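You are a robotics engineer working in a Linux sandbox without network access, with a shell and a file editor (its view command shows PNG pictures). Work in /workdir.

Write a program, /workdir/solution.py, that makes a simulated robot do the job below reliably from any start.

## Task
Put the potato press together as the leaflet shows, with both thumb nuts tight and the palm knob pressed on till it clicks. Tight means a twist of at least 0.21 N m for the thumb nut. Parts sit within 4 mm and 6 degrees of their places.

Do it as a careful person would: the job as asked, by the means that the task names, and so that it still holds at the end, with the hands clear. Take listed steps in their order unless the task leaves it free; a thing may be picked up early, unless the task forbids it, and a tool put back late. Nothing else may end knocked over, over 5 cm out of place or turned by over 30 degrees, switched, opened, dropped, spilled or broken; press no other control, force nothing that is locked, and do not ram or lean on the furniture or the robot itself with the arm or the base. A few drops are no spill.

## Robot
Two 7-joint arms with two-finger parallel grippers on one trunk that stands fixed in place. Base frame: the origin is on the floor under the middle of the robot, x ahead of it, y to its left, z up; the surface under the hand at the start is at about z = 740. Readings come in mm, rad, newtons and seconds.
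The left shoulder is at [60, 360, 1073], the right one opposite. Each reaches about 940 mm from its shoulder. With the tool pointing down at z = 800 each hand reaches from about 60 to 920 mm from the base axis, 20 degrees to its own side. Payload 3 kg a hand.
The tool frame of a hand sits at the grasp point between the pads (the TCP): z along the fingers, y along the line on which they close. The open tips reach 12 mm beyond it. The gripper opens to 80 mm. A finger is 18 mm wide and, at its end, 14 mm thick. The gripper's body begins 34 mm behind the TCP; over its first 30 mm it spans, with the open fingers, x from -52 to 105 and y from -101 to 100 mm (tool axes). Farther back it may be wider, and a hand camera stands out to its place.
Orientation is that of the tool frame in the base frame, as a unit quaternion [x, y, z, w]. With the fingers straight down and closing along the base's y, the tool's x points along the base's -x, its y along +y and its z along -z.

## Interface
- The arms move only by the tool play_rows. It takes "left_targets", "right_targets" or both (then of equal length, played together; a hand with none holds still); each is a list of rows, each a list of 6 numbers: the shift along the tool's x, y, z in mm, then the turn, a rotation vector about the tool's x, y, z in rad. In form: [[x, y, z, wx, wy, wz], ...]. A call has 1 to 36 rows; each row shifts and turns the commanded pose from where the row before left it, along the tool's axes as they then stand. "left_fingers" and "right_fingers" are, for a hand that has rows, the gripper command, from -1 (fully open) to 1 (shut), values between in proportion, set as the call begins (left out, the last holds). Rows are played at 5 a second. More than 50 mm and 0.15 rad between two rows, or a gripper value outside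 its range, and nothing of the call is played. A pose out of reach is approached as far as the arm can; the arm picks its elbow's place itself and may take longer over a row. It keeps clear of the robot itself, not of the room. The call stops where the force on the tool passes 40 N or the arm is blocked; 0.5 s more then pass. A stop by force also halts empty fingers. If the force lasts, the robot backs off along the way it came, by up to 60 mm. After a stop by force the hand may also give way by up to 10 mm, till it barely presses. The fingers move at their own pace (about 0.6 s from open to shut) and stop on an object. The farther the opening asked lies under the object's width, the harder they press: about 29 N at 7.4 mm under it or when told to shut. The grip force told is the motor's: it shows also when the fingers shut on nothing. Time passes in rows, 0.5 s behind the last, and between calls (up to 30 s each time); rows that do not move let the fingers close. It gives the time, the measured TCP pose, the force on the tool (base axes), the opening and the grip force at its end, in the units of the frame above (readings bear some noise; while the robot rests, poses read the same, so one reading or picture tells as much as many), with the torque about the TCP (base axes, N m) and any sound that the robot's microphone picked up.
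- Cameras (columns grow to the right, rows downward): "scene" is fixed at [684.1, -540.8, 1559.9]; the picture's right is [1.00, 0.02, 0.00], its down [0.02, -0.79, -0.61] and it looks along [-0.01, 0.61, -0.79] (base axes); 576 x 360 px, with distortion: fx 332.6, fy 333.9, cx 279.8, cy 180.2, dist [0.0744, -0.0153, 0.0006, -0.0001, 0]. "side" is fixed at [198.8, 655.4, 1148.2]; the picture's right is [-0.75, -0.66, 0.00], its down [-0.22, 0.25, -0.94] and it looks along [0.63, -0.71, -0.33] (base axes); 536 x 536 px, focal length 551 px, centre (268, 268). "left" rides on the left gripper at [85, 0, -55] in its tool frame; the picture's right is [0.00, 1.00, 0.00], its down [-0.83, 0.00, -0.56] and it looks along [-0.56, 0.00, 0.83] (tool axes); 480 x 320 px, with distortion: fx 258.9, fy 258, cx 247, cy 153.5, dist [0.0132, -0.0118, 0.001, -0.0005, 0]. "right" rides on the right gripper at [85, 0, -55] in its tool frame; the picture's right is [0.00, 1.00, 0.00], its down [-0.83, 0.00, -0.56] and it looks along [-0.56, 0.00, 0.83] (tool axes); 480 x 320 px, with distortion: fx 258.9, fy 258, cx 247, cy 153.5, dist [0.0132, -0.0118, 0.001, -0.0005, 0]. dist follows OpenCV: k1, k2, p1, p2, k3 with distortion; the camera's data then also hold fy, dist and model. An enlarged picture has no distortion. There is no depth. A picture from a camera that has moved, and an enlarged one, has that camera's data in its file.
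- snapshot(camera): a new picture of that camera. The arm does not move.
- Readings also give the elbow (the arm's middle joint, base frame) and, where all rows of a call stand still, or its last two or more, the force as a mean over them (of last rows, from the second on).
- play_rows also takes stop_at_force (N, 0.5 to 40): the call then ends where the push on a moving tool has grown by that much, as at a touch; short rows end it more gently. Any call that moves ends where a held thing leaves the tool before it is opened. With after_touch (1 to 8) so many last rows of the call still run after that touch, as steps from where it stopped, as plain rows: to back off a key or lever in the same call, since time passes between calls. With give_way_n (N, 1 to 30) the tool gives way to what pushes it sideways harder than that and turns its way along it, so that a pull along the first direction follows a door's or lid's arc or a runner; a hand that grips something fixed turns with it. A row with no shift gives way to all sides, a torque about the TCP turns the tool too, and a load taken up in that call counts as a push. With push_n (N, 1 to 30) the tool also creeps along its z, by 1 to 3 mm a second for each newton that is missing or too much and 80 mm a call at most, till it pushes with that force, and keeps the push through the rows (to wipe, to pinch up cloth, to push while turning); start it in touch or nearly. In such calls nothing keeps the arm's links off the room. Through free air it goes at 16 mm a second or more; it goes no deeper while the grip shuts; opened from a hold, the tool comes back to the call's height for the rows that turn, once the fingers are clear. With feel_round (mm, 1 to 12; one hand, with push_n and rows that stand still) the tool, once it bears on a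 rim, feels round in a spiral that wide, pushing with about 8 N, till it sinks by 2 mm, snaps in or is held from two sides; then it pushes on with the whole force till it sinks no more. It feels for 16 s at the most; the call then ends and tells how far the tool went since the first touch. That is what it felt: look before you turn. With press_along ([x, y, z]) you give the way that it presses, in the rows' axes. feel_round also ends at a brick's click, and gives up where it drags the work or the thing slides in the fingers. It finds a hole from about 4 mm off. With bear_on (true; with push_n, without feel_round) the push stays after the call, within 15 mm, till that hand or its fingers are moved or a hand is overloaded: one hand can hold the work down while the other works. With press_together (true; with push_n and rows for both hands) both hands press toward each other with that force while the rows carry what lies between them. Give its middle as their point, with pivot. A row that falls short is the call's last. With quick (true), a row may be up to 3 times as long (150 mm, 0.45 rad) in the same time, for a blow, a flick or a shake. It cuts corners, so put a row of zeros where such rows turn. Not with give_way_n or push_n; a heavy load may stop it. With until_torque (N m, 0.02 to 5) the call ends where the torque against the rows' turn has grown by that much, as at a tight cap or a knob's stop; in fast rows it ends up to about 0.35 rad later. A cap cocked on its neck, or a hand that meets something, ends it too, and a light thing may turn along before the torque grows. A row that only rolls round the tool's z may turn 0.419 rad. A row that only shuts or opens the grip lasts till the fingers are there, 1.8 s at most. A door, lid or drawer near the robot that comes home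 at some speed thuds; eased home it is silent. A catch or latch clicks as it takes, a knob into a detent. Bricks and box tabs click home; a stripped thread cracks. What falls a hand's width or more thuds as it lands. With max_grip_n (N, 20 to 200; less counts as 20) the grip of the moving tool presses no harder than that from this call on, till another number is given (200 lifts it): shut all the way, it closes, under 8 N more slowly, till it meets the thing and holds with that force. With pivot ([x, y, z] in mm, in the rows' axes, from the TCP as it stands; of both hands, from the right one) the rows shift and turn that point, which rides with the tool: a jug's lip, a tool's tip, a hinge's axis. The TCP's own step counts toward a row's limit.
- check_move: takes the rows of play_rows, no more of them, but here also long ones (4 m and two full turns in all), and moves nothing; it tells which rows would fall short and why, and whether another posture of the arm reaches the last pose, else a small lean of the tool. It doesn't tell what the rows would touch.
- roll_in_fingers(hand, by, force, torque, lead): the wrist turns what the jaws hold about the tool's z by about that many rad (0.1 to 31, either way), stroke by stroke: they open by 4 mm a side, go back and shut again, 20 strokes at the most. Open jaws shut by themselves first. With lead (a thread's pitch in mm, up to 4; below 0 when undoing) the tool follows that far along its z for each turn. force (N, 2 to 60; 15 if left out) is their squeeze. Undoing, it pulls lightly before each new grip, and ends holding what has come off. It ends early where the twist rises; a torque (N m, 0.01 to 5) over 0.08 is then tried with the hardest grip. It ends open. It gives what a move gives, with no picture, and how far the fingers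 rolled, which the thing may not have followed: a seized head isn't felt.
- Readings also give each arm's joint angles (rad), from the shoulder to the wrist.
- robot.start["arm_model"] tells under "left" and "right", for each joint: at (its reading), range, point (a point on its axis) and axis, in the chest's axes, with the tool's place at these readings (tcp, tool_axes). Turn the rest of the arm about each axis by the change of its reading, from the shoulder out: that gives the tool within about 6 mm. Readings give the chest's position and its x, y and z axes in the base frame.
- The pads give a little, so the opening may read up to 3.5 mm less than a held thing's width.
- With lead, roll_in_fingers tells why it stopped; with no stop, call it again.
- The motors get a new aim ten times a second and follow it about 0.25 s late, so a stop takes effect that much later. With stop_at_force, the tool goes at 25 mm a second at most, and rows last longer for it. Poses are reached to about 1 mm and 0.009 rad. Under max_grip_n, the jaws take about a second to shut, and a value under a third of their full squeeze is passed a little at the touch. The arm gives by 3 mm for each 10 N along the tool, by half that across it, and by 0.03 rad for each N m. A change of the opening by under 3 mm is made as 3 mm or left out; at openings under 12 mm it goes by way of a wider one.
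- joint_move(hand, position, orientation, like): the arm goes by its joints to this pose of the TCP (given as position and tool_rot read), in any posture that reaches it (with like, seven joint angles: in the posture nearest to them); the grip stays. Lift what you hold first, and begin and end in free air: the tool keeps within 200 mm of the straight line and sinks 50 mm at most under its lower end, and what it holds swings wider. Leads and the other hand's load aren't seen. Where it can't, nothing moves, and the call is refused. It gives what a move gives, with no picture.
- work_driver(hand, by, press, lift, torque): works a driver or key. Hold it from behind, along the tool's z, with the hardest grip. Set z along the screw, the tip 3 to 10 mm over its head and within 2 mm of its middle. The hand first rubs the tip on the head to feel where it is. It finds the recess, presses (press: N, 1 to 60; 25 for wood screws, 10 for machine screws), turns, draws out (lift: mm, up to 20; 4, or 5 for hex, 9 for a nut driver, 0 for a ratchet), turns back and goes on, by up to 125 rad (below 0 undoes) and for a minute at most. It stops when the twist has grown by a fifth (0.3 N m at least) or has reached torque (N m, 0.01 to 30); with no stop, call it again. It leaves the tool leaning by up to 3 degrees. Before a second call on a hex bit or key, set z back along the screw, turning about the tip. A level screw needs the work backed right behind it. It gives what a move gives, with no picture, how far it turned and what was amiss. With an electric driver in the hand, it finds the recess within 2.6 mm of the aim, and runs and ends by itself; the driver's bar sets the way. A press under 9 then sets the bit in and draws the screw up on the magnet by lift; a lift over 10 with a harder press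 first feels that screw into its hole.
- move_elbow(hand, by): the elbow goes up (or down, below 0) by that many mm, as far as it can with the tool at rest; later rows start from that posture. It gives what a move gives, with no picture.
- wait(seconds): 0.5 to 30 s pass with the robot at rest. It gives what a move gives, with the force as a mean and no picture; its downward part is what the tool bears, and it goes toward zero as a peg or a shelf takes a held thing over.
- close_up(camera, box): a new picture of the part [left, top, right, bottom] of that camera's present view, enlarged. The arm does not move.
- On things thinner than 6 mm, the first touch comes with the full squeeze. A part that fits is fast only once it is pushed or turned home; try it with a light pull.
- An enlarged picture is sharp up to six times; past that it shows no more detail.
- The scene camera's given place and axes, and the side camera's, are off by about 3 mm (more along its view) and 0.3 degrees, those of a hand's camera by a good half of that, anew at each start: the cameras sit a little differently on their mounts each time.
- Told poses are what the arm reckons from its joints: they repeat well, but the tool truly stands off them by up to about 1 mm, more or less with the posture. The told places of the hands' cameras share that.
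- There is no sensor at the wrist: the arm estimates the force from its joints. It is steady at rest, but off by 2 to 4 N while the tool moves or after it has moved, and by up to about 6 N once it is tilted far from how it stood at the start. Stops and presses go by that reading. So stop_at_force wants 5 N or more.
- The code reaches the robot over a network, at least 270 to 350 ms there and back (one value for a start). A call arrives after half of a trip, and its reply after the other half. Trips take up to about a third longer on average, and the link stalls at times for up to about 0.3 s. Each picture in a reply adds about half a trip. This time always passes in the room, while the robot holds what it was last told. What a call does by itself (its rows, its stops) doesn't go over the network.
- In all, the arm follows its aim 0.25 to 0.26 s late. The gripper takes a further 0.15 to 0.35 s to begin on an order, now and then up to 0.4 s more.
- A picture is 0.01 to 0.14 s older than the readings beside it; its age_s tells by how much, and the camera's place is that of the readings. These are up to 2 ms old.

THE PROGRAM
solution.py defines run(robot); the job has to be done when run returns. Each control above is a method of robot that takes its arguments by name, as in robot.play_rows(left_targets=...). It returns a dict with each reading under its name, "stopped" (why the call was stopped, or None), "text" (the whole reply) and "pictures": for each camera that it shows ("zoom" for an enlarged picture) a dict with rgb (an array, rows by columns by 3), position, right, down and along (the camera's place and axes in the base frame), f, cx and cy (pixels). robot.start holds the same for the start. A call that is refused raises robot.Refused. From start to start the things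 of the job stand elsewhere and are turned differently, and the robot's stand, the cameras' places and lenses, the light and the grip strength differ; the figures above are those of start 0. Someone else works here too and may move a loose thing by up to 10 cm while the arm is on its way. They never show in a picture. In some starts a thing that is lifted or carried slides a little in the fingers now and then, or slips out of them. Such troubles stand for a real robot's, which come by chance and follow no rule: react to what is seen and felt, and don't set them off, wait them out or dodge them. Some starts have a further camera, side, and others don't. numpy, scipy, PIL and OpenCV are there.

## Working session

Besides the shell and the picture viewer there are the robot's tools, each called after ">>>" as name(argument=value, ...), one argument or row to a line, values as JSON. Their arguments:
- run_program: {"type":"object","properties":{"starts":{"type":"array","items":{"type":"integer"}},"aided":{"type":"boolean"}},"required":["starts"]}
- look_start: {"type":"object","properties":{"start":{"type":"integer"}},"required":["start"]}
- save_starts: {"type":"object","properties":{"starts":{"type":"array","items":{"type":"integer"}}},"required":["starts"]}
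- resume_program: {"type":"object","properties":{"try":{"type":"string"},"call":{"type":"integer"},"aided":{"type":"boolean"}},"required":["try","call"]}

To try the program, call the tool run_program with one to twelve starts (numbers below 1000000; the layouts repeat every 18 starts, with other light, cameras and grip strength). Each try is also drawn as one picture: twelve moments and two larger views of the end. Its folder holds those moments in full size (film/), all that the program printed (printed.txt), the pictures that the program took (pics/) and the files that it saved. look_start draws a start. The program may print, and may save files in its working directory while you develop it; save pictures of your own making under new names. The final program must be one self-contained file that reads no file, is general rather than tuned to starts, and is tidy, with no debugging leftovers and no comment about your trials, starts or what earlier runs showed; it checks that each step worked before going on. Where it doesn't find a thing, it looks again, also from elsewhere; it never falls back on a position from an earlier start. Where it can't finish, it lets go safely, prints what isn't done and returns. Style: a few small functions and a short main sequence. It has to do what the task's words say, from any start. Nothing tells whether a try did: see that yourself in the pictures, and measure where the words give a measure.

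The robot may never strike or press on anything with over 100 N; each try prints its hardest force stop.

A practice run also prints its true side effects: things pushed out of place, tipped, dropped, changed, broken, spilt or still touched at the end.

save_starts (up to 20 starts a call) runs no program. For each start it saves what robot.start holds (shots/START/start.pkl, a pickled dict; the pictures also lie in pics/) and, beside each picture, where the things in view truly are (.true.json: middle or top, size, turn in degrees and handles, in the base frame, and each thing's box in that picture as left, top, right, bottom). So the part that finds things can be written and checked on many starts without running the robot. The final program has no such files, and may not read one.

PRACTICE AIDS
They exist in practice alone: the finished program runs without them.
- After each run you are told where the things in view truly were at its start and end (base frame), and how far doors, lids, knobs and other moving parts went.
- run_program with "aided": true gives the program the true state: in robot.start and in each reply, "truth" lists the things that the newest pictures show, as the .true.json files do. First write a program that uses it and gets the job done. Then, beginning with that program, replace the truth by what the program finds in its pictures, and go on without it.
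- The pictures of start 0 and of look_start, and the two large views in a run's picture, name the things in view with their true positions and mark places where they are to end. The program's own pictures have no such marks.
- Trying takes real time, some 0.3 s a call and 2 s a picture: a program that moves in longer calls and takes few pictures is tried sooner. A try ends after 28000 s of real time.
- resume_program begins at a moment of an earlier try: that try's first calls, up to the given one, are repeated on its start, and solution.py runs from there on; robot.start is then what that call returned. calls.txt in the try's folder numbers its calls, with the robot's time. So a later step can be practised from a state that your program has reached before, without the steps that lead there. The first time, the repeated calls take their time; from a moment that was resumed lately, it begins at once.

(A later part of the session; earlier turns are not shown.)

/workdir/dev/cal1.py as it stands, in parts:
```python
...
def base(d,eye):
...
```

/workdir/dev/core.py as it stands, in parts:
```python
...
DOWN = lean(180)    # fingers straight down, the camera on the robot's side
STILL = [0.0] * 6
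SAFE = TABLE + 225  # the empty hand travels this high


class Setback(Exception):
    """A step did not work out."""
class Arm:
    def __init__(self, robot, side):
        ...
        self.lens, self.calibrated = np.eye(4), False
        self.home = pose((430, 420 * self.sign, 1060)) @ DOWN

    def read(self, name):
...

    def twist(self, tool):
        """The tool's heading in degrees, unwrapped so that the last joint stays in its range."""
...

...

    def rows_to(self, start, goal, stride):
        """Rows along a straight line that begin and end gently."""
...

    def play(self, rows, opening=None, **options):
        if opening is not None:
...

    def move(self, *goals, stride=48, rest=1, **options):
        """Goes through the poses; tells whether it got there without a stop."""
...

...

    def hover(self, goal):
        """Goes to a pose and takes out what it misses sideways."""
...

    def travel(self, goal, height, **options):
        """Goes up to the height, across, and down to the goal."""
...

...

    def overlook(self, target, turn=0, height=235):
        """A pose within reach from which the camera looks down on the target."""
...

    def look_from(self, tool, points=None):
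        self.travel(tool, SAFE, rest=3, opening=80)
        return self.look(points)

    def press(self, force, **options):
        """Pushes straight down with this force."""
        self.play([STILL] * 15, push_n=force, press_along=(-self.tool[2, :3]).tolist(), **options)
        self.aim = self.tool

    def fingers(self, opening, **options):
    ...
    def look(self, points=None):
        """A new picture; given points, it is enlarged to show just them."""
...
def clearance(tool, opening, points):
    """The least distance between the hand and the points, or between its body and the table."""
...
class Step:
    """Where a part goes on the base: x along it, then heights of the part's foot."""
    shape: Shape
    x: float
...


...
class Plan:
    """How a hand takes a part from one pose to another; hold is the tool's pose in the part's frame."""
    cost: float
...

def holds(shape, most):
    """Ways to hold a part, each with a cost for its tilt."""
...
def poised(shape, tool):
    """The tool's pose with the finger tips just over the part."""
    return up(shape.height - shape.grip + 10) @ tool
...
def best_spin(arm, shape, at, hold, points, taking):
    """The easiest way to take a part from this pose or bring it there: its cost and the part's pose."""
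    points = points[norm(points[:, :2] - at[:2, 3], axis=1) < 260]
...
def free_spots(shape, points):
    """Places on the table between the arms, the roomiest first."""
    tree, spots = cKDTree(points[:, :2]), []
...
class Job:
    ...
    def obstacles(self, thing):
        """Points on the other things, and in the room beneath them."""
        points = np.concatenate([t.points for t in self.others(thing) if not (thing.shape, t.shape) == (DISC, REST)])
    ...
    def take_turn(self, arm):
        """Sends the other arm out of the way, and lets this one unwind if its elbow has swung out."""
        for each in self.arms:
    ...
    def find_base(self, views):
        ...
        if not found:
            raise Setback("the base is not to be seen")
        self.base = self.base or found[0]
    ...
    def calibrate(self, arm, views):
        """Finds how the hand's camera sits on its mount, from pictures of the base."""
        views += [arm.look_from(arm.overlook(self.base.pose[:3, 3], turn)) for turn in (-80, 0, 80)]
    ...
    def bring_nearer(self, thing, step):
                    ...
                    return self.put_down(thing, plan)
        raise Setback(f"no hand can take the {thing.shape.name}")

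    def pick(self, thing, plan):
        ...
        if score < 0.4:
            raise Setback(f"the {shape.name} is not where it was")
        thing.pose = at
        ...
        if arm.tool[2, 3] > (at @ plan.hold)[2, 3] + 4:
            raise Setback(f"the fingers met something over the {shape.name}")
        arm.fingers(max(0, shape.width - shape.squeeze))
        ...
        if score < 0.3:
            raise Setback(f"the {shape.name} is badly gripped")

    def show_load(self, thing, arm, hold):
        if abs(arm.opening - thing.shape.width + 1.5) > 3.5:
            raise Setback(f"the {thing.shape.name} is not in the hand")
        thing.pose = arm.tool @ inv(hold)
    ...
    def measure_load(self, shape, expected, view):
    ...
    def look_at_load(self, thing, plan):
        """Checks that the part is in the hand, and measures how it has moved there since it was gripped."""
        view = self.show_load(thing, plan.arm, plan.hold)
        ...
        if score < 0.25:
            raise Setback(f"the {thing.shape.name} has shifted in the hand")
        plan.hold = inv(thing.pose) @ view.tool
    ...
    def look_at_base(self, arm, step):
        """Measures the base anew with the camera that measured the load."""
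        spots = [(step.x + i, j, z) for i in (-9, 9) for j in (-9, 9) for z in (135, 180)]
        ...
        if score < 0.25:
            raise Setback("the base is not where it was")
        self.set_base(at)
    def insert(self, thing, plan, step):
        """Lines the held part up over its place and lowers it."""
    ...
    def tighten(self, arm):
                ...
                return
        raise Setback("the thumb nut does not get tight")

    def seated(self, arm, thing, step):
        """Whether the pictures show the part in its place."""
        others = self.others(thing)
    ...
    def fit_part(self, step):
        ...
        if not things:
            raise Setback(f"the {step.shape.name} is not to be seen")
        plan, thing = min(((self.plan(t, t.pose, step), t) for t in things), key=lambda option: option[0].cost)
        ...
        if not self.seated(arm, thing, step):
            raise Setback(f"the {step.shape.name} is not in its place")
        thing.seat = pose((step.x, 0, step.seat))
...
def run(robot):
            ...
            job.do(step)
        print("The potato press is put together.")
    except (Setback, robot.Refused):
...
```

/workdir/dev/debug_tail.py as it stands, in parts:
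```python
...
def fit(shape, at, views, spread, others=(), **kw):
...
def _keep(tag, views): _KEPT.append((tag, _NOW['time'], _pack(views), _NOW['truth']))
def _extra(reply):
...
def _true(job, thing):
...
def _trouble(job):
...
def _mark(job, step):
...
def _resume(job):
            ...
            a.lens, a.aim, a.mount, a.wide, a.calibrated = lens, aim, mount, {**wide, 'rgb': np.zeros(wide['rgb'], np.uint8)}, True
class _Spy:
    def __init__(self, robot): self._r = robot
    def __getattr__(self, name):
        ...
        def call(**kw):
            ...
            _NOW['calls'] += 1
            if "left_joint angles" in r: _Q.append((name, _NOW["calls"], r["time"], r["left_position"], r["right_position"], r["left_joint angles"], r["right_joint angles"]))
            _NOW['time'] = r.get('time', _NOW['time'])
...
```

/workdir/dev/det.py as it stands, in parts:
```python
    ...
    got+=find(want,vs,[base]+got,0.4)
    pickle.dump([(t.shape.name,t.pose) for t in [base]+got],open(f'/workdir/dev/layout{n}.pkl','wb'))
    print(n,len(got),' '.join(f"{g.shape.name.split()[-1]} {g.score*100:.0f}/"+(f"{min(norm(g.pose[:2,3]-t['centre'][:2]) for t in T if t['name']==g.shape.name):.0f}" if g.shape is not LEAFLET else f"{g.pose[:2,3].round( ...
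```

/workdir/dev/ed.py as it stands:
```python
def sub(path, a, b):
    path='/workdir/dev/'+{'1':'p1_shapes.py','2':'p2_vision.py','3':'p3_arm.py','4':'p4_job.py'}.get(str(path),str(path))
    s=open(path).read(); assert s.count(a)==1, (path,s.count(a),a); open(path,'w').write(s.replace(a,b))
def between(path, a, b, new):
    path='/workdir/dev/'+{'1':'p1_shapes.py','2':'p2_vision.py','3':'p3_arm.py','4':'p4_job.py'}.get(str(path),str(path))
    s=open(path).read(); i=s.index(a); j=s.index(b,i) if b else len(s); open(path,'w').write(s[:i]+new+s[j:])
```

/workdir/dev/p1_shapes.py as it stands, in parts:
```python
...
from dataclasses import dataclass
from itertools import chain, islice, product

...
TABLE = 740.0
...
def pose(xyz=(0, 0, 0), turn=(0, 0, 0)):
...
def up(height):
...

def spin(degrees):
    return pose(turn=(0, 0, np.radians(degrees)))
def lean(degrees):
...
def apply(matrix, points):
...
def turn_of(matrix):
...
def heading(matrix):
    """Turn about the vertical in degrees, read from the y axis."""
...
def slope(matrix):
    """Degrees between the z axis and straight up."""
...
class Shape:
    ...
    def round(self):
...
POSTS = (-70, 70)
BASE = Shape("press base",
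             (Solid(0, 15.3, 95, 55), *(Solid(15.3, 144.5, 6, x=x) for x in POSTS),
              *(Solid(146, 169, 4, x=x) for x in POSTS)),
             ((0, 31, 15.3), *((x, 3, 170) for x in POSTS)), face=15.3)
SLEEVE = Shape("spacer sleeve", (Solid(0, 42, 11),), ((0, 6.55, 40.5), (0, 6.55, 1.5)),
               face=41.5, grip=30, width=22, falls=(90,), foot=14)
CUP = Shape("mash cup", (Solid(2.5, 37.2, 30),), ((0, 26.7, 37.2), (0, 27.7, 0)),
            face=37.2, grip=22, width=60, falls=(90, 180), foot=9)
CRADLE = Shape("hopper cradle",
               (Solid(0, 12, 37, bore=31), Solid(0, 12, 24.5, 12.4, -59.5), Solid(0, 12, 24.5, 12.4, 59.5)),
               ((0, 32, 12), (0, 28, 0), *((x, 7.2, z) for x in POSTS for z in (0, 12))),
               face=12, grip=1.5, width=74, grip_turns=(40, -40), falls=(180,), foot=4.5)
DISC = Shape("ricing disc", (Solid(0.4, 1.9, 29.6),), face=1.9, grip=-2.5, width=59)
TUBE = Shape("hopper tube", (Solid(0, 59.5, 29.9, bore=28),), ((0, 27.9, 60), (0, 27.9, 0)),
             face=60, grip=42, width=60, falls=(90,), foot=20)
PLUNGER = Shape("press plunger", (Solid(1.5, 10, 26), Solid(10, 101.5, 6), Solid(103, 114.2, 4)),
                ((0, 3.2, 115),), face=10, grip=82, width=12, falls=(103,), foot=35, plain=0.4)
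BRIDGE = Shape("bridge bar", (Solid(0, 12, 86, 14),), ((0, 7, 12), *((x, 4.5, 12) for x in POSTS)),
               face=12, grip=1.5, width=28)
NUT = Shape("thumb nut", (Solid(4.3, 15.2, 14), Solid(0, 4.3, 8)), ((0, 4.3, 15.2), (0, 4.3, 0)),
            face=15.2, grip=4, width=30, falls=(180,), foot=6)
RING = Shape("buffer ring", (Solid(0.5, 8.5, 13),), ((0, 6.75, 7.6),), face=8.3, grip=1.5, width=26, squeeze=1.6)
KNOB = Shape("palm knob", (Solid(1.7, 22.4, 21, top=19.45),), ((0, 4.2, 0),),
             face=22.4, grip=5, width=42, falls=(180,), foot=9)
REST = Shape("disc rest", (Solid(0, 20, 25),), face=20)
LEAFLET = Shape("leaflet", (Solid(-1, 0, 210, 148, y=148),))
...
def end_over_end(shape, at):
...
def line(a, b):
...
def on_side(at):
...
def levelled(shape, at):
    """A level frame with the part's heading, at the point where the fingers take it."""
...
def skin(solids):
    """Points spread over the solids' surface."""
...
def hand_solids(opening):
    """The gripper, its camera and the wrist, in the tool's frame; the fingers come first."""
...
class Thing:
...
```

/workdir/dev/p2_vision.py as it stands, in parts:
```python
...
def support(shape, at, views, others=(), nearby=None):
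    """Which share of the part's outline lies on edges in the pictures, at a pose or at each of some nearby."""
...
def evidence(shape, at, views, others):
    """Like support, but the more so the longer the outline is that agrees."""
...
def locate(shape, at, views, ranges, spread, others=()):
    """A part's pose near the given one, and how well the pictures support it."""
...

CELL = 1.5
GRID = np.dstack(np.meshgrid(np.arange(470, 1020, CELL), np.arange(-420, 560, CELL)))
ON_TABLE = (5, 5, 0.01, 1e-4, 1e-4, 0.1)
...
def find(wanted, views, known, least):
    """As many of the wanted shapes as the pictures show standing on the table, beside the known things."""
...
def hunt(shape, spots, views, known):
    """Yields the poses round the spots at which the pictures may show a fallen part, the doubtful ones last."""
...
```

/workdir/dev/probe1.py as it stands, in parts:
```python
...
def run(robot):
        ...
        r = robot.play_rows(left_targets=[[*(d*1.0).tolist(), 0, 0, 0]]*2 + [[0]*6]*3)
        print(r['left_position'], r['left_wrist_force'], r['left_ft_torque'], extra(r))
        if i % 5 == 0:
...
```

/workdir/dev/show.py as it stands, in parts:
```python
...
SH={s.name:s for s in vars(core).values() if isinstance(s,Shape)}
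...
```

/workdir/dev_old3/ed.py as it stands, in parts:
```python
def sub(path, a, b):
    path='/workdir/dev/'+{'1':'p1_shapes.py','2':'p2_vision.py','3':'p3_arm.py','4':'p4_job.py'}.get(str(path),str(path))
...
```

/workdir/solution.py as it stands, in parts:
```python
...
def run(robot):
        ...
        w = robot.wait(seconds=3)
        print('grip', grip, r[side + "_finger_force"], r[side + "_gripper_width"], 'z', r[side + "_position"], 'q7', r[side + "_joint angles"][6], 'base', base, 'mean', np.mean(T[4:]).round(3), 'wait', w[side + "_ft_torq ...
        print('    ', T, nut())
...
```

```bash
cd /workdir/dev && python3 - <<'E'
from ed import *
sub(1,'''def spin(degrees):''','''def at_height(matrix, z):
    return up(z - matrix[2, 3]) @ matrix


def spin(degrees):''')
sub(3,'''SAFE = TABLE + 225  # the empty hand travels this high
''','''SAFE = TABLE + 213  # all but the leaflet lies well below this
HIGH = TABLE + 320  # the hands swing and meet this high
EASY = [0, -0.4, 0, 2.5, 0, 1, 0]   # the elbow up and every joint well inside its range
''')
sub(3,'pose((430, 420 * self.sign, 1060))','pose((430, 420 * self.sign, HIGH))')
sub(3,'''    def twist(self, tool):''','''    def holds(self, shape):
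        return abs(self.opening - shape.width + 1.5) < 3.5

    def twist(self, tool):''')
between(3,'    def rows_to(','    def play(','''    def line(self, start, goal, stride=48):
        """Poses along a straight line, one for each row; it begins and ends gently."""
        swing = self.twist(goal) - self.twist(start) if norm(turn_of(inv(start) @ goal)) > 0.2 else 0
        rest = turn_of(inv(spin(swing) @ start) @ goal)
        shift = goal[:3, 3] - start[:3, 3]
        count = int(np.ceil(1.5 * max(norm(shift) / stride, (abs(np.radians(swing)) + norm(rest)) / 0.145, 0.1)))
        way = []
        for share in np.arange(1, count + 1) / count:
            share = share * share * (3 - 2 * share)
            way.append(spin(swing * share) @ start @ pose(turn=rest * share))
            way[-1][:3, 3] = start[:3, 3] + shift * share
        return way

''')
between(3,'    def move(','    def hover(','''    def follow(self, way, rest=1, **options):
        """Goes through the poses, one a row; tells whether it got to the last without a stop."""
        steps = [inv(a) @ b for a, b in zip((self.aim, *way), way)]
        rows = [[*step[:3, 3].tolist(), *turn_of(step).tolist()] for step in steps] + [STILL] * rest
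        stopped = any(self.play(rows[first:first + 36], **options) for first in range(0, len(rows), 36))
        miss = inv(way[-1]) @ self.tool
        arrived = not stopped and norm(miss[:3, 3]) < 4 and norm(turn_of(miss)) < 0.04
        if not stopped and not arrived: print('   SHORT', way[-1][:3, 3].round(1), miss[:3, 3].round(1), turn_of(miss).round(3))  # dbg
        self.aim = way[-1] @ pose(0.4 * miss[:3, 3], 0.3 * turn_of(miss)) if arrived else self.tool
        return arrived

    def move(self, *goals, **options):
        way = [tool for a, b in zip((self.aim, *goals), goals) for tool in (*self.line(a, b), b)]
        return self.follow(way[:-1], **options)

    def stopped(self):
        return Setback(f"the {self.side} arm was stopped: {self.reply['stopped'] or 'out of reach'}")

    def go(self, *goals, **options):
        if not self.move(*goals, **options) and (self.reply["stopped"] or not self.move(goals[-1], **options)):
            raise self.stopped()

''')
between(3,'    def travel(','    def overlook(','''    def carry(self, goal, room, ceiling):
        """Goes to the goal, rising as far as the things on the way ask; room tells the space round a pose."""
        way = [self.aim] + self.line(self.aim, at_height(goal, self.aim[2, 3]), 30)
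        needs = maximum_filter([next(z + 10 for z in np.arange(ceiling - 10, TABLE - 20, -10)
                                     if room(at_height(tool, z)) < 15) for tool in way], 3)
        needs = np.minimum(np.maximum.accumulate(needs), np.maximum.accumulate(needs[::-1])[::-1])
        needs[[0, -1]] = np.maximum(needs[[0, -1]], (self.aim[2, 3], goal[2, 3]))
        rows = np.arange(len(way))
        way = [at_height(tool, (needs - 30 * np.abs(rows - row)).max()) for row, tool in zip(rows, way)]
        if not self.follow(self.line(self.aim, way[0], 30) + way[1:]) and self.reply["stopped"]:
            raise self.stopped()
        self.go(goal, rest=2)

    def swing(self, goal, like=EASY):
        """Goes to a pose in free air by the joints."""
        self.reply = self.robot.joint_move(hand=self.side, position=goal[:3, 3].tolist(), like=like,
                                           orientation=Rotation.from_matrix(goal[:3, :3]).as_quat().tolist())
        self.aim = self.tool
        if self.reply["stopped"]:
            raise self.stopped()

    def roll(self, angle, stride=0.4, **options):
        """Turns the tool about its own z; tells why it stopped, if it did."""
        count = int(abs(angle) / stride) + 1
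        stopped = self.play([[0, 0, 0, 0, 0, float(angle / count)]] * count + [STILL], **options)
        self.aim = self.tool
        return stopped

    def rise(self, height=SAFE + 12):
        if self.aim[2, 3] < height - 1:
            self.move(at_height(self.aim, height))

    def park(self):
        self.rise(SAFE + 57)
        self.swing(self.home)

''')
between(3,'    def look_from(','    def press(','''    def look_from(self, tool, points=None):
        """Takes the open hand over everything to a pose, and a picture from there."""
        hand = skin(hand_solids(80))
        height = max(tool[2, 3], *(SAFE - (hand @ end[2, :3]).min() for end in (self.aim, tool)))
        self.go(at_height(self.aim, max(height, self.aim[2, 3])), at_height(tool, height), tool, rest=3, opening=80)
        return self.look(points)

''')
E
cat > p4_job.py <<'E'


# ---------------------------------------------------------------- planning

@dataclass(frozen=True)
class Step:
    """Where a part goes on the base: x along it, then heights of the part's foot."""
    shape: Shape
    x: float
    seat: float
    entry: float        # where it begins to go on
    let_go: float
    push: bool = False  # a tight fit
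    tilt: float = 36    # how far the hand may lean


STEPS = (*(Step(SLEEVE, x, 16, 170, 100) for x in POSTS),
         Step(CUP, 0, 10, 16, 10),
         Step(CRADLE, 0, 58, 170, 58),
         Step(DISC, 0, 61, 74, 73),
         Step(TUBE, 0, 63, 70, 63),
         Step(PLUNGER, 0, 63, 123, 63, push=True),
         Step(BRIDGE, 0, 146, 178, 146),
         *(Step(NUT, x, 158, 170, 166, tilt=0) for x in POSTS),
         Step(RING, 0, 158, 178, 167),
         Step(KNOB, 0, 167, 178, 166, push=True, tilt=18))


@dataclass
class Plan:
    """How a hand takes a part from one pose to another; hold is the tool's pose in the part's frame."""
    cost: float
    arm: Arm = None
    hold: np.ndarray = None
    start: np.ndarray = None
    goal: np.ndarray = None
    bias: np.ndarray = None     # what the picture of the held part gets wrong


def hold_by_top(shape, turn, tilt=0):
    height = shape.grip + 8.5 + (0 if shape is DISC else min(abs(tilt) / 7, 3))
    return up(height) @ spin(turn) @ lean(180 + tilt) @ up(-3.5)


def top_holds(shape, most):
    """Ways to hold an upright part, each with a cost for its tilt."""
    return [(hold_by_top(shape, turn, tilt), abs(tilt) / 8)
            for tilt, turn in product(range(-most, most + 1, 6), shape.grip_turns)]


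def foot_holds(shape, at):
    """Ways to hold a tipped part that leave its top free for the other hand, each with a cost."""
    return [(up(shape.foot) @ spin(shape.grip_turns[0]) @ lean(180 - slope(at) + tilt) @ up(-6), abs(tilt) / 8)
            for tilt in range(-24, 7, 6)]


def gap(shape):
    return min(80, shape.width + 14)


def poised(thing, tool):
    """The tool's pose with the finger tips just over the part."""
    return at_height(tool, thing.points[:, 2].max() + 22)


def ceiling(hold):
    """The height of the tool at which a part held so is clear of the press."""
    return TABLE + 200 + max(hold[2, 3], 20)


def best_spin(arm, shape, at, hold, points, above=0):
    """The easiest way to take a part from this pose or bring it there: its cost and the part's pose."""
    points = points[norm(points[:, :2] - at[:2, 3], axis=1) < 260]
    best = (np.inf, None)
    for turn in shape.spins:
        tool = up(above) @ at @ turn @ hold
        strain = max(arm.strain(tool), arm.strain(at_height(tool, ceiling(hold))))
        if strain < best[0] and tool[2, 2] < -0.6 and abs(tool[2, 1]) < 0.04:
            room = clearance(tool, gap(shape), points)
            if room > 2.5 and strain + 40 / room < best[0]:
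                best = strain + 40 / room, at @ turn
    return best


def make_plan(arms, shape, holds, start, goal, points):
    """The cheapest plan; without a goal, the part goes back to where it came from."""
    plans = [Plan(np.inf)]
    for arm, (hold, cost) in product(arms, holds):
        there, first = best_spin(arm, shape, start, hold, points)
        if there < np.inf:
            here, last = (0, first) if goal is None else best_spin(arm, shape, goal, hold, points, 4)
            plans.append(Plan(cost + there + here, arm, hold, first, last))
    return min(plans, key=lambda plan: plan.cost)


def free_spots(shape, points):
    """Places on the table between the arms, the roomiest first."""
    tree, spots = cKDTree(points[:, :2]), []
    for x, y in product(range(540, 701, 20), range(-200, 241, 20)):
        spot = pose((x, y, TABLE)) @ spin(90)
        room = tree.query(apply(spot, skin(shape.solids))[:, :2])[0].min()
        if room > 12:
            spots.append((min(room, 60) - abs(y) / 8, spot))
    return [spot for _, spot in sorted(spots, key=lambda s: -s[0])[:25]]


# ---------------------------------------------------------------- what stands where

class Bench:
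    """The two arms, and what their cameras have found on the table."""

    def __init__(self, robot):
        self.arms = [Arm(robot, "right"), Arm(robot, "left")]
        self.base = None
        self.fitted = []
        self.loose = []     # all else that has been found

    def others(self, thing=None):
        return [t for t in (self.base, *self.fitted, *self.loose) if t is not thing]

    def obstacles(self, thing):
        """Points on the other things, and in the room beneath them."""
        points = np.concatenate([t.points for t in self.others(thing)])
        above = points[points[:, 2] > TABLE + 45] - (0, 0, TABLE)
        return np.concatenate([points, *(above * (1, 1, share) + (0, 0, TABLE) for share in (0.25, 0.5, 0.75))])

    def missing(self):
        shapes = [LEAFLET] + [step.shape for step in STEPS]
        for thing in self.fitted + self.loose:
            if thing.shape is not REST:
                shapes.remove(thing.shape)
        return shapes

    def place(self, step, height):
        return self.base.pose @ pose((step.x, 0, height))

    def take_turn(self, arm):
        """Sends the other arm out of the way, and lets this one unwind if its elbow has swung out."""
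        for each in self.arms:
            if (abs(each.read("joint angles")[2]) > 0.5 or slope(each.aim) < 120 if each is arm
                    else norm(each.aim[:3, 3] - each.home[:3, 3]) > 20):
                each.park()

    def set_base(self, at):
        self.base.pose = at
        for thing in self.fitted:
            thing.pose = at @ thing.seat

    def find_base(self, views):
        if self.base and support(BASE, self.base.pose, views, self.fitted) > 0.45:
            return
        found = find([BASE], views, [], 0.35)
        if not found:
            raise Setback("the base is not to be seen")
        self.base = self.base or found[0]
        self.set_base(min((found[0].pose @ turn for turn in BASE.spins), key=lambda at: norm(at - self.base.pose)))

    def calibrate(self, arm, views):
        """Finds how the hand's camera sits on its mount, from pictures of the base."""
        views += [arm.look_from(arm.overlook(self.base.pose[:3, 3], turn)) for turn in (-80, 0, 80)]
        at = locate(BASE, self.base.pose, views[-3:], (5, 5, 0, 0, 0.02), ON_TABLE)[0]
        at, lens = fit(BASE, at, views, ON_TABLE, lens=True, reaches=(8, 6, 4, 3, 2, 2, 1.5))
        print('lens', arm.side, lens[:3, 3].round(2), (turn_of(lens) * 1e3).round(1), at[:3, 3].round(2), heading(at).round(2), support(BASE, at, views).round(2))  # dbg
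        arm.lens, arm.calibrated = arm.lens @ lens, True
        self.set_base(at)

    def survey(self, turn, leave_out=None):
        """Looks the table over with both hands, notes what stands where, and returns the pictures."""
        views = []
        for arm in self.arms:
            self.take_turn(arm)
            own = [arm.look_from(pose((x, y * arm.sign, TABLE + 270)) @ spin(turn) @ DOWN)
                   for x, y in ((540, 360), (720, 360), (720, 120), (540, 120))]
            if not arm.calibrated:
                self.find_base(own)
                self.calibrate(arm, own)
            views += own
        self.find_base(views)
        self.loose = [t for t in self.loose if t.shape is REST
                      or support(t.shape, t.pose, views, self.others(t)) > t.shape.plain - 0.15]
        for late, least in (((leave_out, DISC, RING, PLUNGER), 0.6), ((leave_out,), 0.4)):
            self.note(find([shape for shape in self.missing() if shape not in late], views, self.others(), least))
        print('survey', ' '.join(f"{t.shape.name.split()[-1]} {t.pose[:2, 3].round()} {getattr(t, 'score', 0):.2f}" for t in self.loose))  # dbg
        _keep('survey', views)  # dbg
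        return views

    def note(self, things):
        self.loose += things + [Thing(REST, up(-REST.face) @ t.pose) for t in things
                                if t.shape is DISC and abs(t.pose[2, 3] - TABLE - REST.face) < 2]

    def close_views(self, points, arm=None):
        """Yields a growing list of enlarged pictures of the points, each from another side."""
        arm = arm or self.arms[int(points[:, 1].mean() > 0)]
        self.take_turn(arm)
        views = []
        for turn in (0, 70, -70):
            views.append(arm.look_from(arm.overlook(points.mean(0), turn), np.r_[points - 8, points + 8]))
            yield views

    def examine(self, shape, at):
        """Looks closely at where a part seems to lie, and notes it, the right way round, if it is there."""
        *_, views = self.close_views(Thing(shape, at).points)
        ways = [at, end_over_end(shape, at)] if on_side(at) or 180 in shape.falls else [at]
        finds = [locate(shape, way, views, (6, 6, 0, 0, 0.1), ON_TABLE, self.others()) for way in ways]
        at, score = max(finds, key=lambda entry: evidence(shape, entry[0], views, self.others()))
        print('   examine', [(a[:3, 3].round().tolist(), round(slope(a)), round(float(s), 2), round(evidence(shape, a, views, self.others()))) for a, s in finds], _true(self, Thing(shape, at)))  # dbg
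        if score > shape.plain:
            self.note([Thing(shape, at)])
        return score > shape.plain

    def look_on_base(self, step):
        """Notes the step's part if it is somewhere on the way into its place."""
        ends = [Thing(step.shape, self.place(step, height)).points for height in (step.seat, step.entry)]
        *_, views = self.close_views(np.concatenate(ends))
        at, score = locate(step.shape, self.place(step, (step.seat + step.entry) / 2), views,
                           (1.5, 1.5, (step.entry - step.seat) / 2 + 4, 0, 0), (1, 1, 3, 0.01, 0.01, 0.01),
                           self.others())
        print('   on base', (inv(self.base.pose) @ at)[:3, 3].round(1), score.round(2), _true(self, Thing(step.shape, at)))  # dbg
        if score > step.shape.plain:
            self.loose.append(Thing(step.shape, at, inv(self.base.pose) @ at))
        return score > step.shape.plain

    def look_for(self, step, views, near):
        """Looks for a part that has been moved or has fallen, beginning near where it last was."""
        shape = step.shape
        if any(self.examine(shape, t.pose) for t in find([shape], views, self.others(), shape.plain - 0.1)):
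            return
        if norm(near[:2] - self.place(step, 0)[:2, 3]) < 50 and self.look_on_base(step):
            return
        spots = [pose((x, y, TABLE)) for x, y in product(range(520, 961, 80), range(-400, 401, 80))]
        spots += [self.base.pose @ pose((x, y, BASE.face)) for x, y in product((-60, 0, 60), (-25, 25))]
        spots.sort(key=lambda spot: norm(spot[:2, 3] - near[:2]))
        any(self.examine(shape, at) for at in islice(hunt(shape, spots, views, self.others()), 6))

    def look_at_base(self, arm, step):
        """Measures the base anew with the camera that measured the load."""
        spots = [(step.x + i, j, z) for i in (-9, 9) for j in (-9, 9) for z in (135, 180)]
        if step.x == 0 and step.entry < 178:
            spots = [(i, j, z) for i in (-75, 75) for j in (-30, 30) for z in (15, 170)]
        views = [arm.look(), arm.look(apply(self.base.pose, spots))]
        at, score = locate(BASE, self.base.pose, views, (2, 2, 0, 0, 0), (1.5, 1.5, 0.5, 0.002, 0.002, 0.01),
                           self.others(self.base))
        print('   base', at[:3, 3].round(2), heading(at).round(2), slope(at).round(2), score.round(2))  # dbg
        if score < 0.3:
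            raise Setback("the base is not where it was")
        self.set_base(at)

    def seated(self, thing, step, arm):
        """Whether the pictures show the part in its place."""
        thing.pose = self.place(step, step.seat)
        for views in self.close_views(thing.points, arm):
            at, score = locate(thing.shape, thing.pose, views, (1.5, 1.5, 8, 0, 0), (1, 1, 3, 0.03, 0.03, 0.01),
                               self.others(thing))
            off = inv(thing.pose) @ at
            print('   check', off[:3, 3].round(1), slope(off).round(1), score.round(2), _true(self, thing))  # dbg
            if score > thing.shape.plain - 0.1 and norm(off[:3, 3]) < 3 and slope(off) < 4:
                return True
        return False


# ---------------------------------------------------------------- the job

class Job(Bench):
    def __init__(self, robot):
        super().__init__(robot)
        self.robot = robot
        self.thing = None   # the part being worked on
        self.load = None    # its plan, while it hangs in a hand

    def plan(self, start, step):
        shape = step.shape
        return make_plan(self.arms, shape, top_holds(shape, step.tilt), start, self.place(step, step.let_go),
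                         self.obstacles(self.thing))

    def pick(self, plan):
        thing, arm = self.thing, plan.arm
        if not arm:
            raise Setback(f"no hand can take the {thing.shape.name}")
        shape, others = thing.shape, self.others(thing)
        print('   pick', arm.side, (plan.start @ plan.hold)[:3, 3].round(1), heading(plan.start @ plan.hold).round(), 'tilt', np.degrees(np.arcsin((plan.start @ plan.hold)[2, 0])).round(), 'cost', round(plan.cost, 1))  # dbg
        self.take_turn(arm)
        view = arm.look_from(poised(thing, plan.start @ plan.hold), np.r_[thing.points - 6, thing.points + 6])
        at, score = locate(shape, plan.start, [view], (9, 9, 0, 0, 0.05), ON_TABLE, others)
        print('   seen', (at[:3, 3] - plan.start[:3, 3]).round(2), score.round(2), np.round(arm.read('joint angles'), 1))  # dbg
        if score < shape.plain - 0.1:
            raise Setback(f"the {shape.name} is not where it was")
        thing.pose = plan.start = at
        arm.go(poised(thing, at @ plan.hold), opening=gap(shape), rest=2)
        arm.move(at @ plan.hold, stop_at_force=8)
        if arm.tool[2, 3] > (at @ plan.hold)[2, 3] + 4:
            raise Setback(f"the fingers met something over the {shape.name}")
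        arm.fingers(max(0, shape.width - shape.squeeze))
        self.study_grip(plan)

    def study_grip(self, plan):
        """Measures how the part sits in the fingers while it still stands level."""
        shape, grip = self.thing.shape, inv(plan.arm.tool) @ plan.start
        grip[1, 3] = 0
        plan.hold = inv(grip)
        view = self.show_load(plan)
        at, score = locate(shape, view.tool @ grip, [view], (2, 2, 0, 0, 0), (2, 2, 0.2, 1e-4, 1e-4, 0.02))
        plan.hold = inv(at) @ view.tool
        plan.bias = inv(measure_load(shape, at, view)[0]) @ at
        print('   grip', plan.arm.opening, plan.arm.read('finger_force'), (inv(view.tool @ grip) @ at)[:3, 3].round(2), score.round(2), 'bias', plan.bias[:3, 3].round(1), np.degrees(turn_of(plan.bias)).round(1))  # dbg
        if score < 0.25:
            raise Setback(f"the {shape.name} is badly gripped")

    def show_load(self, plan):
        thing = self.thing
        thing.pose = plan.arm.tool @ inv(plan.hold)
        if not plan.arm.holds(thing.shape):
            raise Setback(f"the {thing.shape.name} is not in the hand")
        return plan.arm.look(np.r_[thing.points - 3, thing.points + 3])

    def look_at_load(self, plan):
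        """Checks that the part is in the hand, and measures how it has moved there since it was gripped."""
        thing, view = self.thing, self.show_load(plan)
        expected = view.tool @ inv(plan.hold)
        at, score = measure_load(thing.shape, expected, view)
        thing.pose = at @ plan.bias
        moved = inv(expected) @ thing.pose  # dbg
        print('   held', moved[:3, 3].round(2), np.degrees(turn_of(moved)).round(1), score.round(2), plan.arm.opening, _true(self, thing))  # dbg
        if score < 0.25:
            raise Setback(f"the {thing.shape.name} has shifted in the hand")
        plan.hold = inv(thing.pose) @ view.tool

    def carry(self, plan, goal):
        arm, shape, points = plan.arm, self.thing.shape, self.obstacles(self.thing)
        tree, body = cKDTree(points), apply(inv(plan.hold), skin(shape.solids))

        def room(tool):
            load = apply(tool, body)
            nearest = tree.query(load, distance_upper_bound=20)[0].min()
            return min(clearance(tool, shape.width, points), nearest, load[:, 2].min() - TABLE - 10)

        self.load = plan
        _inject(self, plan, goal, room)  # dbg
        if slope(arm.aim) < 120:
            arm.swing(pose((540, 160 * arm.sign, HIGH)) @ DOWN)
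        arm.carry(goal, room, ceiling(plan.hold))

    def put_down(self, plan, at):
        self.carry(plan, up(20) @ at @ plan.hold)
        plan.arm.move(up(-3) @ at @ plan.hold, stop_at_force=6)
        plan.arm.fingers(gap(self.thing.shape))
        self.thing.pose, self.load = at, None
        plan.arm.rise()

    def bring_nearer(self, step):
        """Moves the part to where a hand can take it on to its place."""
        thing, points = self.thing, self.obstacles(self.thing)
        plans = (make_plan(self.arms, step.shape, top_holds(step.shape, 48), thing.pose, spot, points)
                 for spot in free_spots(step.shape, points) if self.plan(spot, step).arm)
        plan = next((plan for plan in plans if plan.arm), Plan(np.inf))
        self.pick(plan)
        self.put_down(plan, plan.goal)

    def hand_over(self, plan, turn):
        """Passes the part from the hand at its foot to the other one; returns that hand's plan."""
        shape, giver = self.thing.shape, plan.arm
        taker, hold = self.arms[giver.sign < 0], hold_by_top(shape, turn)
        self.load = plan
        giver.go(at_height(giver.aim, ceiling(plan.hold)))
        meeting = pose((580, 0, HIGH)) @ spin(-90 * giver.sign) @ lean(90) @ spin(-shape.grip_turns[0])
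        giver.swing(meeting @ plan.hold)
        self.look_at_load(plan)
        tool = self.thing.pose @ hold
        taker.swing(tool @ up(shape.grip - shape.height - 40))
        taker.go(tool @ up(shape.grip - shape.height - 10), opening=gap(shape), rest=2)
        taker.go(tool, stop_at_force=8)
        taker.fingers(0)
        print('   taken', taker.opening, taker.read('wrist_force'), giver.read('wrist_force'), _true(self, self.thing))  # dbg
        if not taker.holds(shape):
            raise Setback(f"the {taker.side} hand did not get the {shape.name}")
        giver.fingers(gap(shape))
        return Plan(0, taker, hold)

    def turn_over(self):
        """Rights the tipped part: one hand lifts it by its foot, the other takes its top and stands it up."""
        thing, shape, points = self.thing, self.thing.shape, self.obstacles(self.thing)
        starts = [thing.pose] + [end_over_end(shape, thing.pose)] * (shape in (SLEEVE, TUBE))
        plan = min((make_plan(self.arms, shape, foot_holds(shape, at), at, None, points) for at in starts),
                   key=lambda plan: plan.cost)
        self.pick(plan)
        giver = plan.arm
        plan = self.hand_over(plan, shape.grip_turns[0] + (180 if on_side(plan.start) else 10 + 90 * giver.sign))
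        places = (best_spin(plan.arm, shape, spot, plan.hold, points)[1] for spot in free_spots(shape, points))
        plan.start = next((at for at in places if at is not None), pose((540, 160 * plan.arm.sign, TABLE)))
        self.load = plan
        giver.go(giver.aim @ up(-70))
        giver.park()
        self.put_down(plan, plan.start)
        self.loose.remove(thing)
        if not self.examine(shape, thing.pose) or slope(self.loose[-1].pose) > 45:
            raise Setback(f"the {shape.name} did not stay upright")
        self.thing = self.loose[-1]

    def tool_for(self, plan, step, height):
        """The tool's pose with the held part over its place, the foot at this height."""
        turn = heading(plan.goal) - heading(self.base.pose)
        return self.place(step, height) @ spin(turn if step.shape.round else 180 * round(turn / 180)) @ plan.hold

    def line_up(self, plan, step):
        """Brings the held part to just over its place, by pictures of both."""
        height = max(step.entry + 25, 190 - plan.hold[2, 3])
        self.carry(plan, self.tool_for(plan, step, height) @ pose((0, 0 if step.shape.round else 35, 0)))
        self.look_at_load(plan)
        self.look_at_base(plan.arm, step)
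        plan.arm.go(self.tool_for(plan, step, height))
        plan.arm.hover(self.tool_for(plan, step, step.entry + 4))

    def lower(self, plan, step, feel):
        """Lowers the part into its place; tells whether it went in."""
        arm, deep = plan.arm, self.tool_for(plan, step, step.let_go + 3)[2, 3]
        goal = self.tool_for(plan, step, step.let_go - (30 if step.push else 1.5))
        for force in (28, 34) if step.push else (8, 14):
            if arm.tool[2, 3] > goal[2, 3]:
                arm.move(goal, stop_at_force=force)
            print('   down', apply(inv(self.base.pose), (arm.tool @ inv(plan.hold))[:3, 3]).round(1), arm.read('wrist_force'), _extra(arm.reply))  # dbg
            if arm.tool[2, 3] < deep and (step.shape is not KNOB or arm.reply.get("heard")):
                break
        if feel and arm.tool[2, 3] > deep:
            arm.press(15, feel_round=4)
            print('   feel', apply(inv(self.base.pose), (arm.tool @ inv(plan.hold))[:3, 3]).round(1), arm.read('wrist_force'), _extra(arm.reply))  # dbg
        return arm.tool[2, 3] < deep

    def tighten(self, plan, step):
        """Screws the nut down, then turns it with the hardest grip until the twist shows that it is tight."""
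        arm, seat = plan.arm, self.tool_for(plan, step, step.seat)[:3, 3]
        for _ in range(5):
            arm.reply = self.robot.roll_in_fingers(hand=arm.side, by=25, force=15, torque=0.25, lead=1.25)
            print('   roll', (arm.tool[:3, 3] - seat).round(1), arm.read('ft_torque'), arm.opening, _extra(arm.reply))  # dbg
            if arm.reply["stopped"] or arm.tool[2, 3] < seat[2] + 1:
                arm.roll(arm.sign * arm.read("joint angles")[6] - 0.9, opening=gap(NUT))
                arm.go(pose(seat - arm.aim[:3, 3]) @ arm.aim)
                arm.fingers(0)
                if not arm.holds(NUT):
                    break
                stopped = arm.roll(1.2, 0.1, until_torque=0.26)
                print('   wrench', arm.read('ft_torque'), arm.opening, arm.read('finger_force'), arm.read('joint angles')[6], _extra(arm.reply))  # dbg
                if stopped:
                    arm.roll(0.6, 0.1)
                    print('   more', arm.read('ft_torque'), arm.opening, _extra(arm.reply))  # dbg
                    return
        raise Setback("the thumb nut does not get tight")

    def mount(self, plan, step):
        """Takes the part and puts it on; one that is on already is only pressed or turned home."""
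        self.pick(plan)
        for attempt in range(3):
            if attempt or self.thing.seat is None:
                self.line_up(plan, step)
            if self.lower(plan, step, attempt > 0):
                break
        else:
            raise Setback(f"the {step.shape.name} does not go on")
        self.thing.pose, self.load = self.place(step, step.seat), None
        if step.shape is NUT:
            self.tighten(plan, step)
        plan.arm.fingers(min(80, step.shape.width + 10))
        print('   let go', _extra(plan.arm.reply))  # dbg
        plan.arm.rise()

    def choose(self, step):
        """Decides which part to work on, and how; first come those that are half on or tipped."""
        options = []
        for self.thing in [t for t in self.loose if t.shape is step.shape]:
            if self.thing.seat is not None:
                return make_plan(self.arms, step.shape, top_holds(step.shape, step.tilt), self.thing.pose, None,
                                 self.obstacles(self.thing))
            if slope(self.thing.pose) > 45:
                self.turn_over()
            options.append((self.plan(self.thing.pose, step), self.thing))
        if not options:
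            raise Setback(f"the {step.shape.name} is not to be seen")
        plan, self.thing = min(options, key=lambda option: option[0].cost)
        if not plan.arm:
            self.bring_nearer(step)
            plan = self.plan(self.thing.pose, step)
        return plan

    def fit_part(self, step):
        plan, thing = self.choose(step), self.thing
        if thing.seat is None or thing.seat[2, 3] > step.seat + 2.5 or step.push or step.shape is NUT:
            self.mount(plan, step)
        if not self.seated(thing, step, plan.arm):
            raise Setback(f"the {step.shape.name} is not in its place")
        thing.seat = pose((step.x, 0, step.seat))
        self.loose.remove(thing)
        self.fitted.append(thing)
        self.thing = None

    def let_go(self):
        """Puts back a part that still hangs in a hand, opens both hands and lifts them clear."""
        plan, troubles = self.load, (Setback, self.robot.Refused)
        if plan:
            self.thing.pose = plan.arm.tool @ inv(plan.hold)
            with suppress(*troubles):
                if plan.arm.holds(self.thing.shape):
                    self.put_down(plan, plan.start)
        for arm in self.arms:
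            with suppress(*troubles):
                if self.load and arm is plan.arm and arm.holds(self.thing.shape):
                    arm.move(at_height(arm.aim, TABLE), stop_at_force=6)
                arm.aim = arm.tool
                arm.fingers(arm.opening + 14)
                arm.rise()
        self.load = None

    def look_again(self, step, turn):
        """Forgets the part that gave trouble, and finds it anew."""
        near = self.thing.pose[:3, 3] if self.thing else np.array([700, 0, TABLE])
        self.loose = [t for t in self.loose if t is not self.thing]
        views = self.survey(turn, leave_out=step.shape)
        if step.shape in self.missing():
            self.look_for(step, views, near)

    def do(self, step):
        """Fits the step's part, with new looks and tries after setbacks; tells whether it is on."""
        for attempt, turn in enumerate((0, 0, 35, -35, 0, 35)):
            try:
                if attempt:
                    self.look_again(step, turn)
                elif not self.base:
                    self.survey(turn)
                self.fit_part(step)
                return True
            except (Setback, self.robot.Refused) as trouble:
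                print(trouble)
                _trouble(self)  # dbg
                self.let_go()
        return False


def run(robot):
    job = Job(robot)
    _resume(job)  # dbg
    for step in STEPS[len(job.fitted):]:
        _mark(job, step)  # dbg
        if not job.do(step):
            break
    with suppress(Setback, robot.Refused):
        job.take_turn(None)
    left = [step.shape.name for step in STEPS[len(job.fitted):]]
    print(f"Not fitted: {', '.join(left)}." if left else "The potato press is put together.")
E
python3 - <<'E'
from ed import *
sub(2,'''CELL = 1.5
''','''def measure_load(shape, expected, view):
    """The pose of a part in the fingers, where it can slide and swing along the pads."""
    across = np.abs((inv(levelled(shape, expected)) @ view.tool)[:3, 1])
    spread = (*(2 - across), 0.02, 0.02, 1e-4 if shape.round else 0.03)
    return locate(shape, expected, [view], (*(5 - 3.5 * across), 0.08, 0), spread)


CELL = 1.5
''')
sub(1,'from itertools import chain, islice, product','from itertools import islice, product')
sub('/workdir/dev/debug_tail.py'.split('/')[-1],'class _Spy:','''_DROPS = {}
def _inject(job, plan, goal, room):
    """Development only: lets the part fall part-way along a carry."""
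    spec = _DROPS.get(job.thing.shape.name)
    if not spec: return
    share, height, tilt = spec.pop(0)
    arm = plan.arm
    mid = arm.line(arm.aim, goal, 10); mid = mid[int(share * (len(mid) - 1))]
    z = TABLE + height + plan.hold[2, 3]
    while room(at_height(mid, z)) < 15: z += 10
    mid = at_height(mid, z) @ lean(tilt)
    arm.carry(mid, room, ceiling(plan.hold))
    arm.fingers(80)
    print('   INJECTED drop at', mid[:3, 3].round())
    raise Setback('injected')
class _Spy:''')
sub('plans.py',None or "",'') if 0 else None
E
cat > plans.py <<'E'
import sys,time; sys.path.insert(0,'/workdir/dev')
from show import *
class Fake:
    def __init__(s,n): s.start=pickle.load(open(f'/workdir/shots/{n}/start.pkl','rb'))
for n in map(int,sys.argv[1:]):
    t0=time.time()
    job=Job(Fake(n)); L=[Thing(SH[a],p) for a,p in pickle.load(open(f'/workdir/dev/layout{n}.pkl','rb'))]
    job.base=L[0]; job.note(L[1:])
    s=''
    def desc(plan,goal):
        global s
        arm=plan.arm; arm.aim=plan.start@plan.hold; ways=[]
        arm.follow=lambda way,**k:(ways.append(way),True)[1]
        job.carry(plan,goal); w=ways[0]
        st=[inv(a)@b for a,b in zip([arm.aim]+w,w)]
        assert max(norm(x[:3,3]) for x in st)<50 and max(norm(turn_of(x)) for x in st)<.15
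        h=[p[2,3]-TABLE-plan.hold[2,3] for p in w]
        return f"{plan.arm.side[0]}{np.degrees(np.arcsin(plan.hold[2,0])):.0f}/{plan.cost:.0f}h{np.median(h):.0f}"
    def pick(plan):
        if not plan.arm: raise Setback
    def put(plan,at):
        global s
        s+=f"RELAY({desc(plan,up(20)@at@plan.hold)})"; job.thing.pose=at
    job.pick,job.put_down=pick,put
    for step in STEPS:
        s+=' '+step.shape.name.split()[-1][:3]+':'
        try:
            plan=job.choose(step)
            s+=desc(plan,job.tool_for(plan,step,max(step.entry+25,190-plan.hold[2,3])))
        except Setback: s+='FAIL'
        thing=job.thing
        thing.seat=pose((step.x,0,step.seat)); job.loose.remove(thing); job.fitted.append(thing); job.set_base(job.base.pose)
    print(n,s,f'{time.time()-t0:.0f}s')
E
cd /workdir && dev/build.sh && (python3 dev/plans.py 0 1 2 3 4 5 6 7 8 > /tmp/o0 2>&1 & python3 dev/plans.py 9 10 11 12 13 14 15 16 17 > /tmp/o1 2>&1; wait); cat /tmp/o0 /tmp/o1
```

```text
0  sle:l-24/10h180 sle:l-6/7h65 cup:RELAY(l-30/13h160)r-0/7h150 cra:r-0/9h122 dis:l-0/16h160 tub:l-12/7h115 plu:l-12/5h75 bar:r-12/7h140 nut:r-0/4h99 nut:l-0/5h129 rin:r-6/6h171 kno:r-6/5h162 64s
1  sle:l-24/8h90 sle:l-6/7h123 cup:l-6/16h90 cra:l-0/11h146 dis:r-6/15h152 tub:l-12/7h160 plu:r-12/4h95 bar:r-12/7h135 nut:r-0/4h144 nut:RELAY(r-6/5h33)l-0/5h134 rin:r-12/7h165 kno:r-6/5h167 72s
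2  sle:r-0/5h60 sle:l-12/7h60 cup:RELAY(l-0/3h30)r-0/7h110 cra:r-0/9h156 dis:l-12/20h116 tub:l-12/9h134 plu:l-24/7h115 bar:r-0/6h156 nut:r-0/4h109 nut:RELAY(r-0/3h34)l-0/7h109 rin:r-6/5h166 kno:r-6/4h192 72s
3  sle:l-24/8h80 sle:RELAY(l-42/21h110)l-6/6h105 cup:l-6/17h157 cra:r-0/10h146 dis:l-6/17h161 tub:r-12/6h120 plu:r-12/5h155 bar:r-6/8h156 nut:r-0/4h129 nut:RELAY(r-0/3h34)l-0/6h129 rin:r-12/6h165 kno:r-12/5h106 70s
4  sle:l-6/7h120 sle:l-0/6h120 cup:l-0/6h70 cra:l-0/5h136 dis:l-0/13h90 tub:l-0/3h100 plu:l-0/3h130 bar:l30/16h184 nut:RELAY(r-0/3h34)l-0/5h164 nut:r-0/4h44 rin:r-6/5h116 kno:l-0/4h88 70s
5  sle:l-30/9h165 sle:RELAY(l-42/22h60)l-12/6h135 cup:r-0/10h120 cra:r-0/8h146 dis:l-6/19h141 tub:l-12/8h55 plu:l-24/6h160 bar:r-0/8h146 nut:r-0/4h54 nut:RELAY(r-0/3h34)l-0/7h109 rin:r-12/7h165 kno:r-6/5h177 61s
6  sle:l-24/9h140 sle:l-6/6h80 cup:l-6/17h140 cra:r-0/9h136 dis:l-6/17h161 tub:l-12/7h133 plu:r-12/5h140 bar:r-0/8h146 nut:r-0/5h99 nut:RELAY(r-0/3h34)l-0/5h129 rin:r-12/6h110 kno:r-12/5h146 52s
7  sle:l-12/6h130 sle:l-0/6h65 cup:l-0/6h157 cra:l-0/7h136 dis:l-0/13h130 tub:l-12/6h132 plu:l-6/4h105 bar:l-0/6h146 nut:r-0/7h114 nut:l-0/7h184 rin:r-18/7h149 kno:l-6/4h142 52s
8  sle:r-18/8h110 sle:l-6/6h115 cup:l-6/17h120 cra:r-0/8h136 dis:r-6/18h141 tub:l-18/8h115 plu:l-18/5h85 bar:r-12/7h145 nut:r-0/4h54 nut:RELAY(r-0/3h34)l-0/6h119 rin:r-6/5h146 kno:l-18/6h161 53s
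9  sle:r-0/6h60 sle:l-6/9h95 cup:l-0/6h152 cra:r-0/5h136 dis:l-0/14h156 tub:l-6/4h115 plu:l-6/4h138 bar:r-0/6h122 nut:r-0/4h124 nut:r-0/6h184 rin:r-6/6h181 kno:r-0/4h148 56s
10  sle:r-0/6h130 sle:l-6/7h110 cup:l-0/9h156 cra:r-0/7h146 dis:l-0/16h160 tub:l-6/7h128 plu:r-12/5h80 bar:r-12/8h165 nut:r-0/4h64 nut:RELAY(r-24/19h31)l-0/5h129 rin:r-12/6h155 kno:r-12/5h176 65s
11  sle:r-6/7h110 sle:l-0/6h70 cup:l-0/7h150 cra:r-0/10h136 dis:l-0/14h130 tub:l-6/5h133 plu:l-6/4h75 bar:l-0/7h152 nut:r-0/5h99 nut:RELAY(r-0/3h34)l-0/4h134 rin:r-12/6h160 kno:r-12/5h151 69s
12  sle:r-6/6h50 sle:l-6/6h40 cup:l-6/17h158 cra:r-0/8h146 dis:l-6/17h131 tub:l-24/17h140 plu:l-18/5h120 bar:r-6/8h136 nut:r-0/4h59 nut:RELAY(r-0/4h34)l-0/5h124 rin:r-6/6h171 kno:r-12/5h166 56s
13  sle:l-24/8h65 sle:l-6/7h60 cup:l-6/18h154 cra:r-0/8h152 dis:l-6/17h131 tub:l-12/7h132 plu:r-12/5h110 bar:r-12/8h155 nut:r-0/4h144 nut:RELAY(r-0/3h34)l-0/5h139 rin:r-12/6h135 kno:r-12/5h91 61s
14  sle:r-6/6h80 sle:l-6/7h120 cup:l-6/21h150 cra:r-0/9h136 dis:l-0/16h140 tub:l-12/7h130 plu:l-18/5h147 bar:r-6/8h146 nut:r-0/5h69 nut:RELAY(r-0/3h34)l-0/5h129 rin:r-12/6h140 kno:r-12/5h161 60s
15  sle:r-0/6h80 sle:l-0/5h130 cup:l-0/8h155 cra:r-6/15h136 dis:l-0/15h150 tub:l-6/5h127 plu:l-12/4h105 bar:r-12/7h145 nut:r-0/4h99 nut:RELAY(r-0/3h34)l-0/4h134 rin:r-6/5h111 kno:r-6/5h182 63s
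16  sle:r-6/7h130 sle:l-0/7h120 cup:l-0/8h130 cra:l-0/8h132 dis:l-0/15h171 tub:l-6/5h130 plu:l-12/4h149 bar:r-6/7h156 nut:r-0/4h99 nut:l-0/6h154 rin:r-6/5h181 kno:r-6/5h167 65s
17  sle:l-24/8h135 sle:l-6/7h60 cup:l-0/9h150 cra:l-0/11h136 dis:l-0/15h146 tub:l-12/6h105 plu:l-12/5h147 bar:r-12/7h150 nut:r-0/4h114 nut:RELAY(r-12/5h67)l-0/4h129 rin:r-6/5h126 kno:r-6/5h147 60s
```

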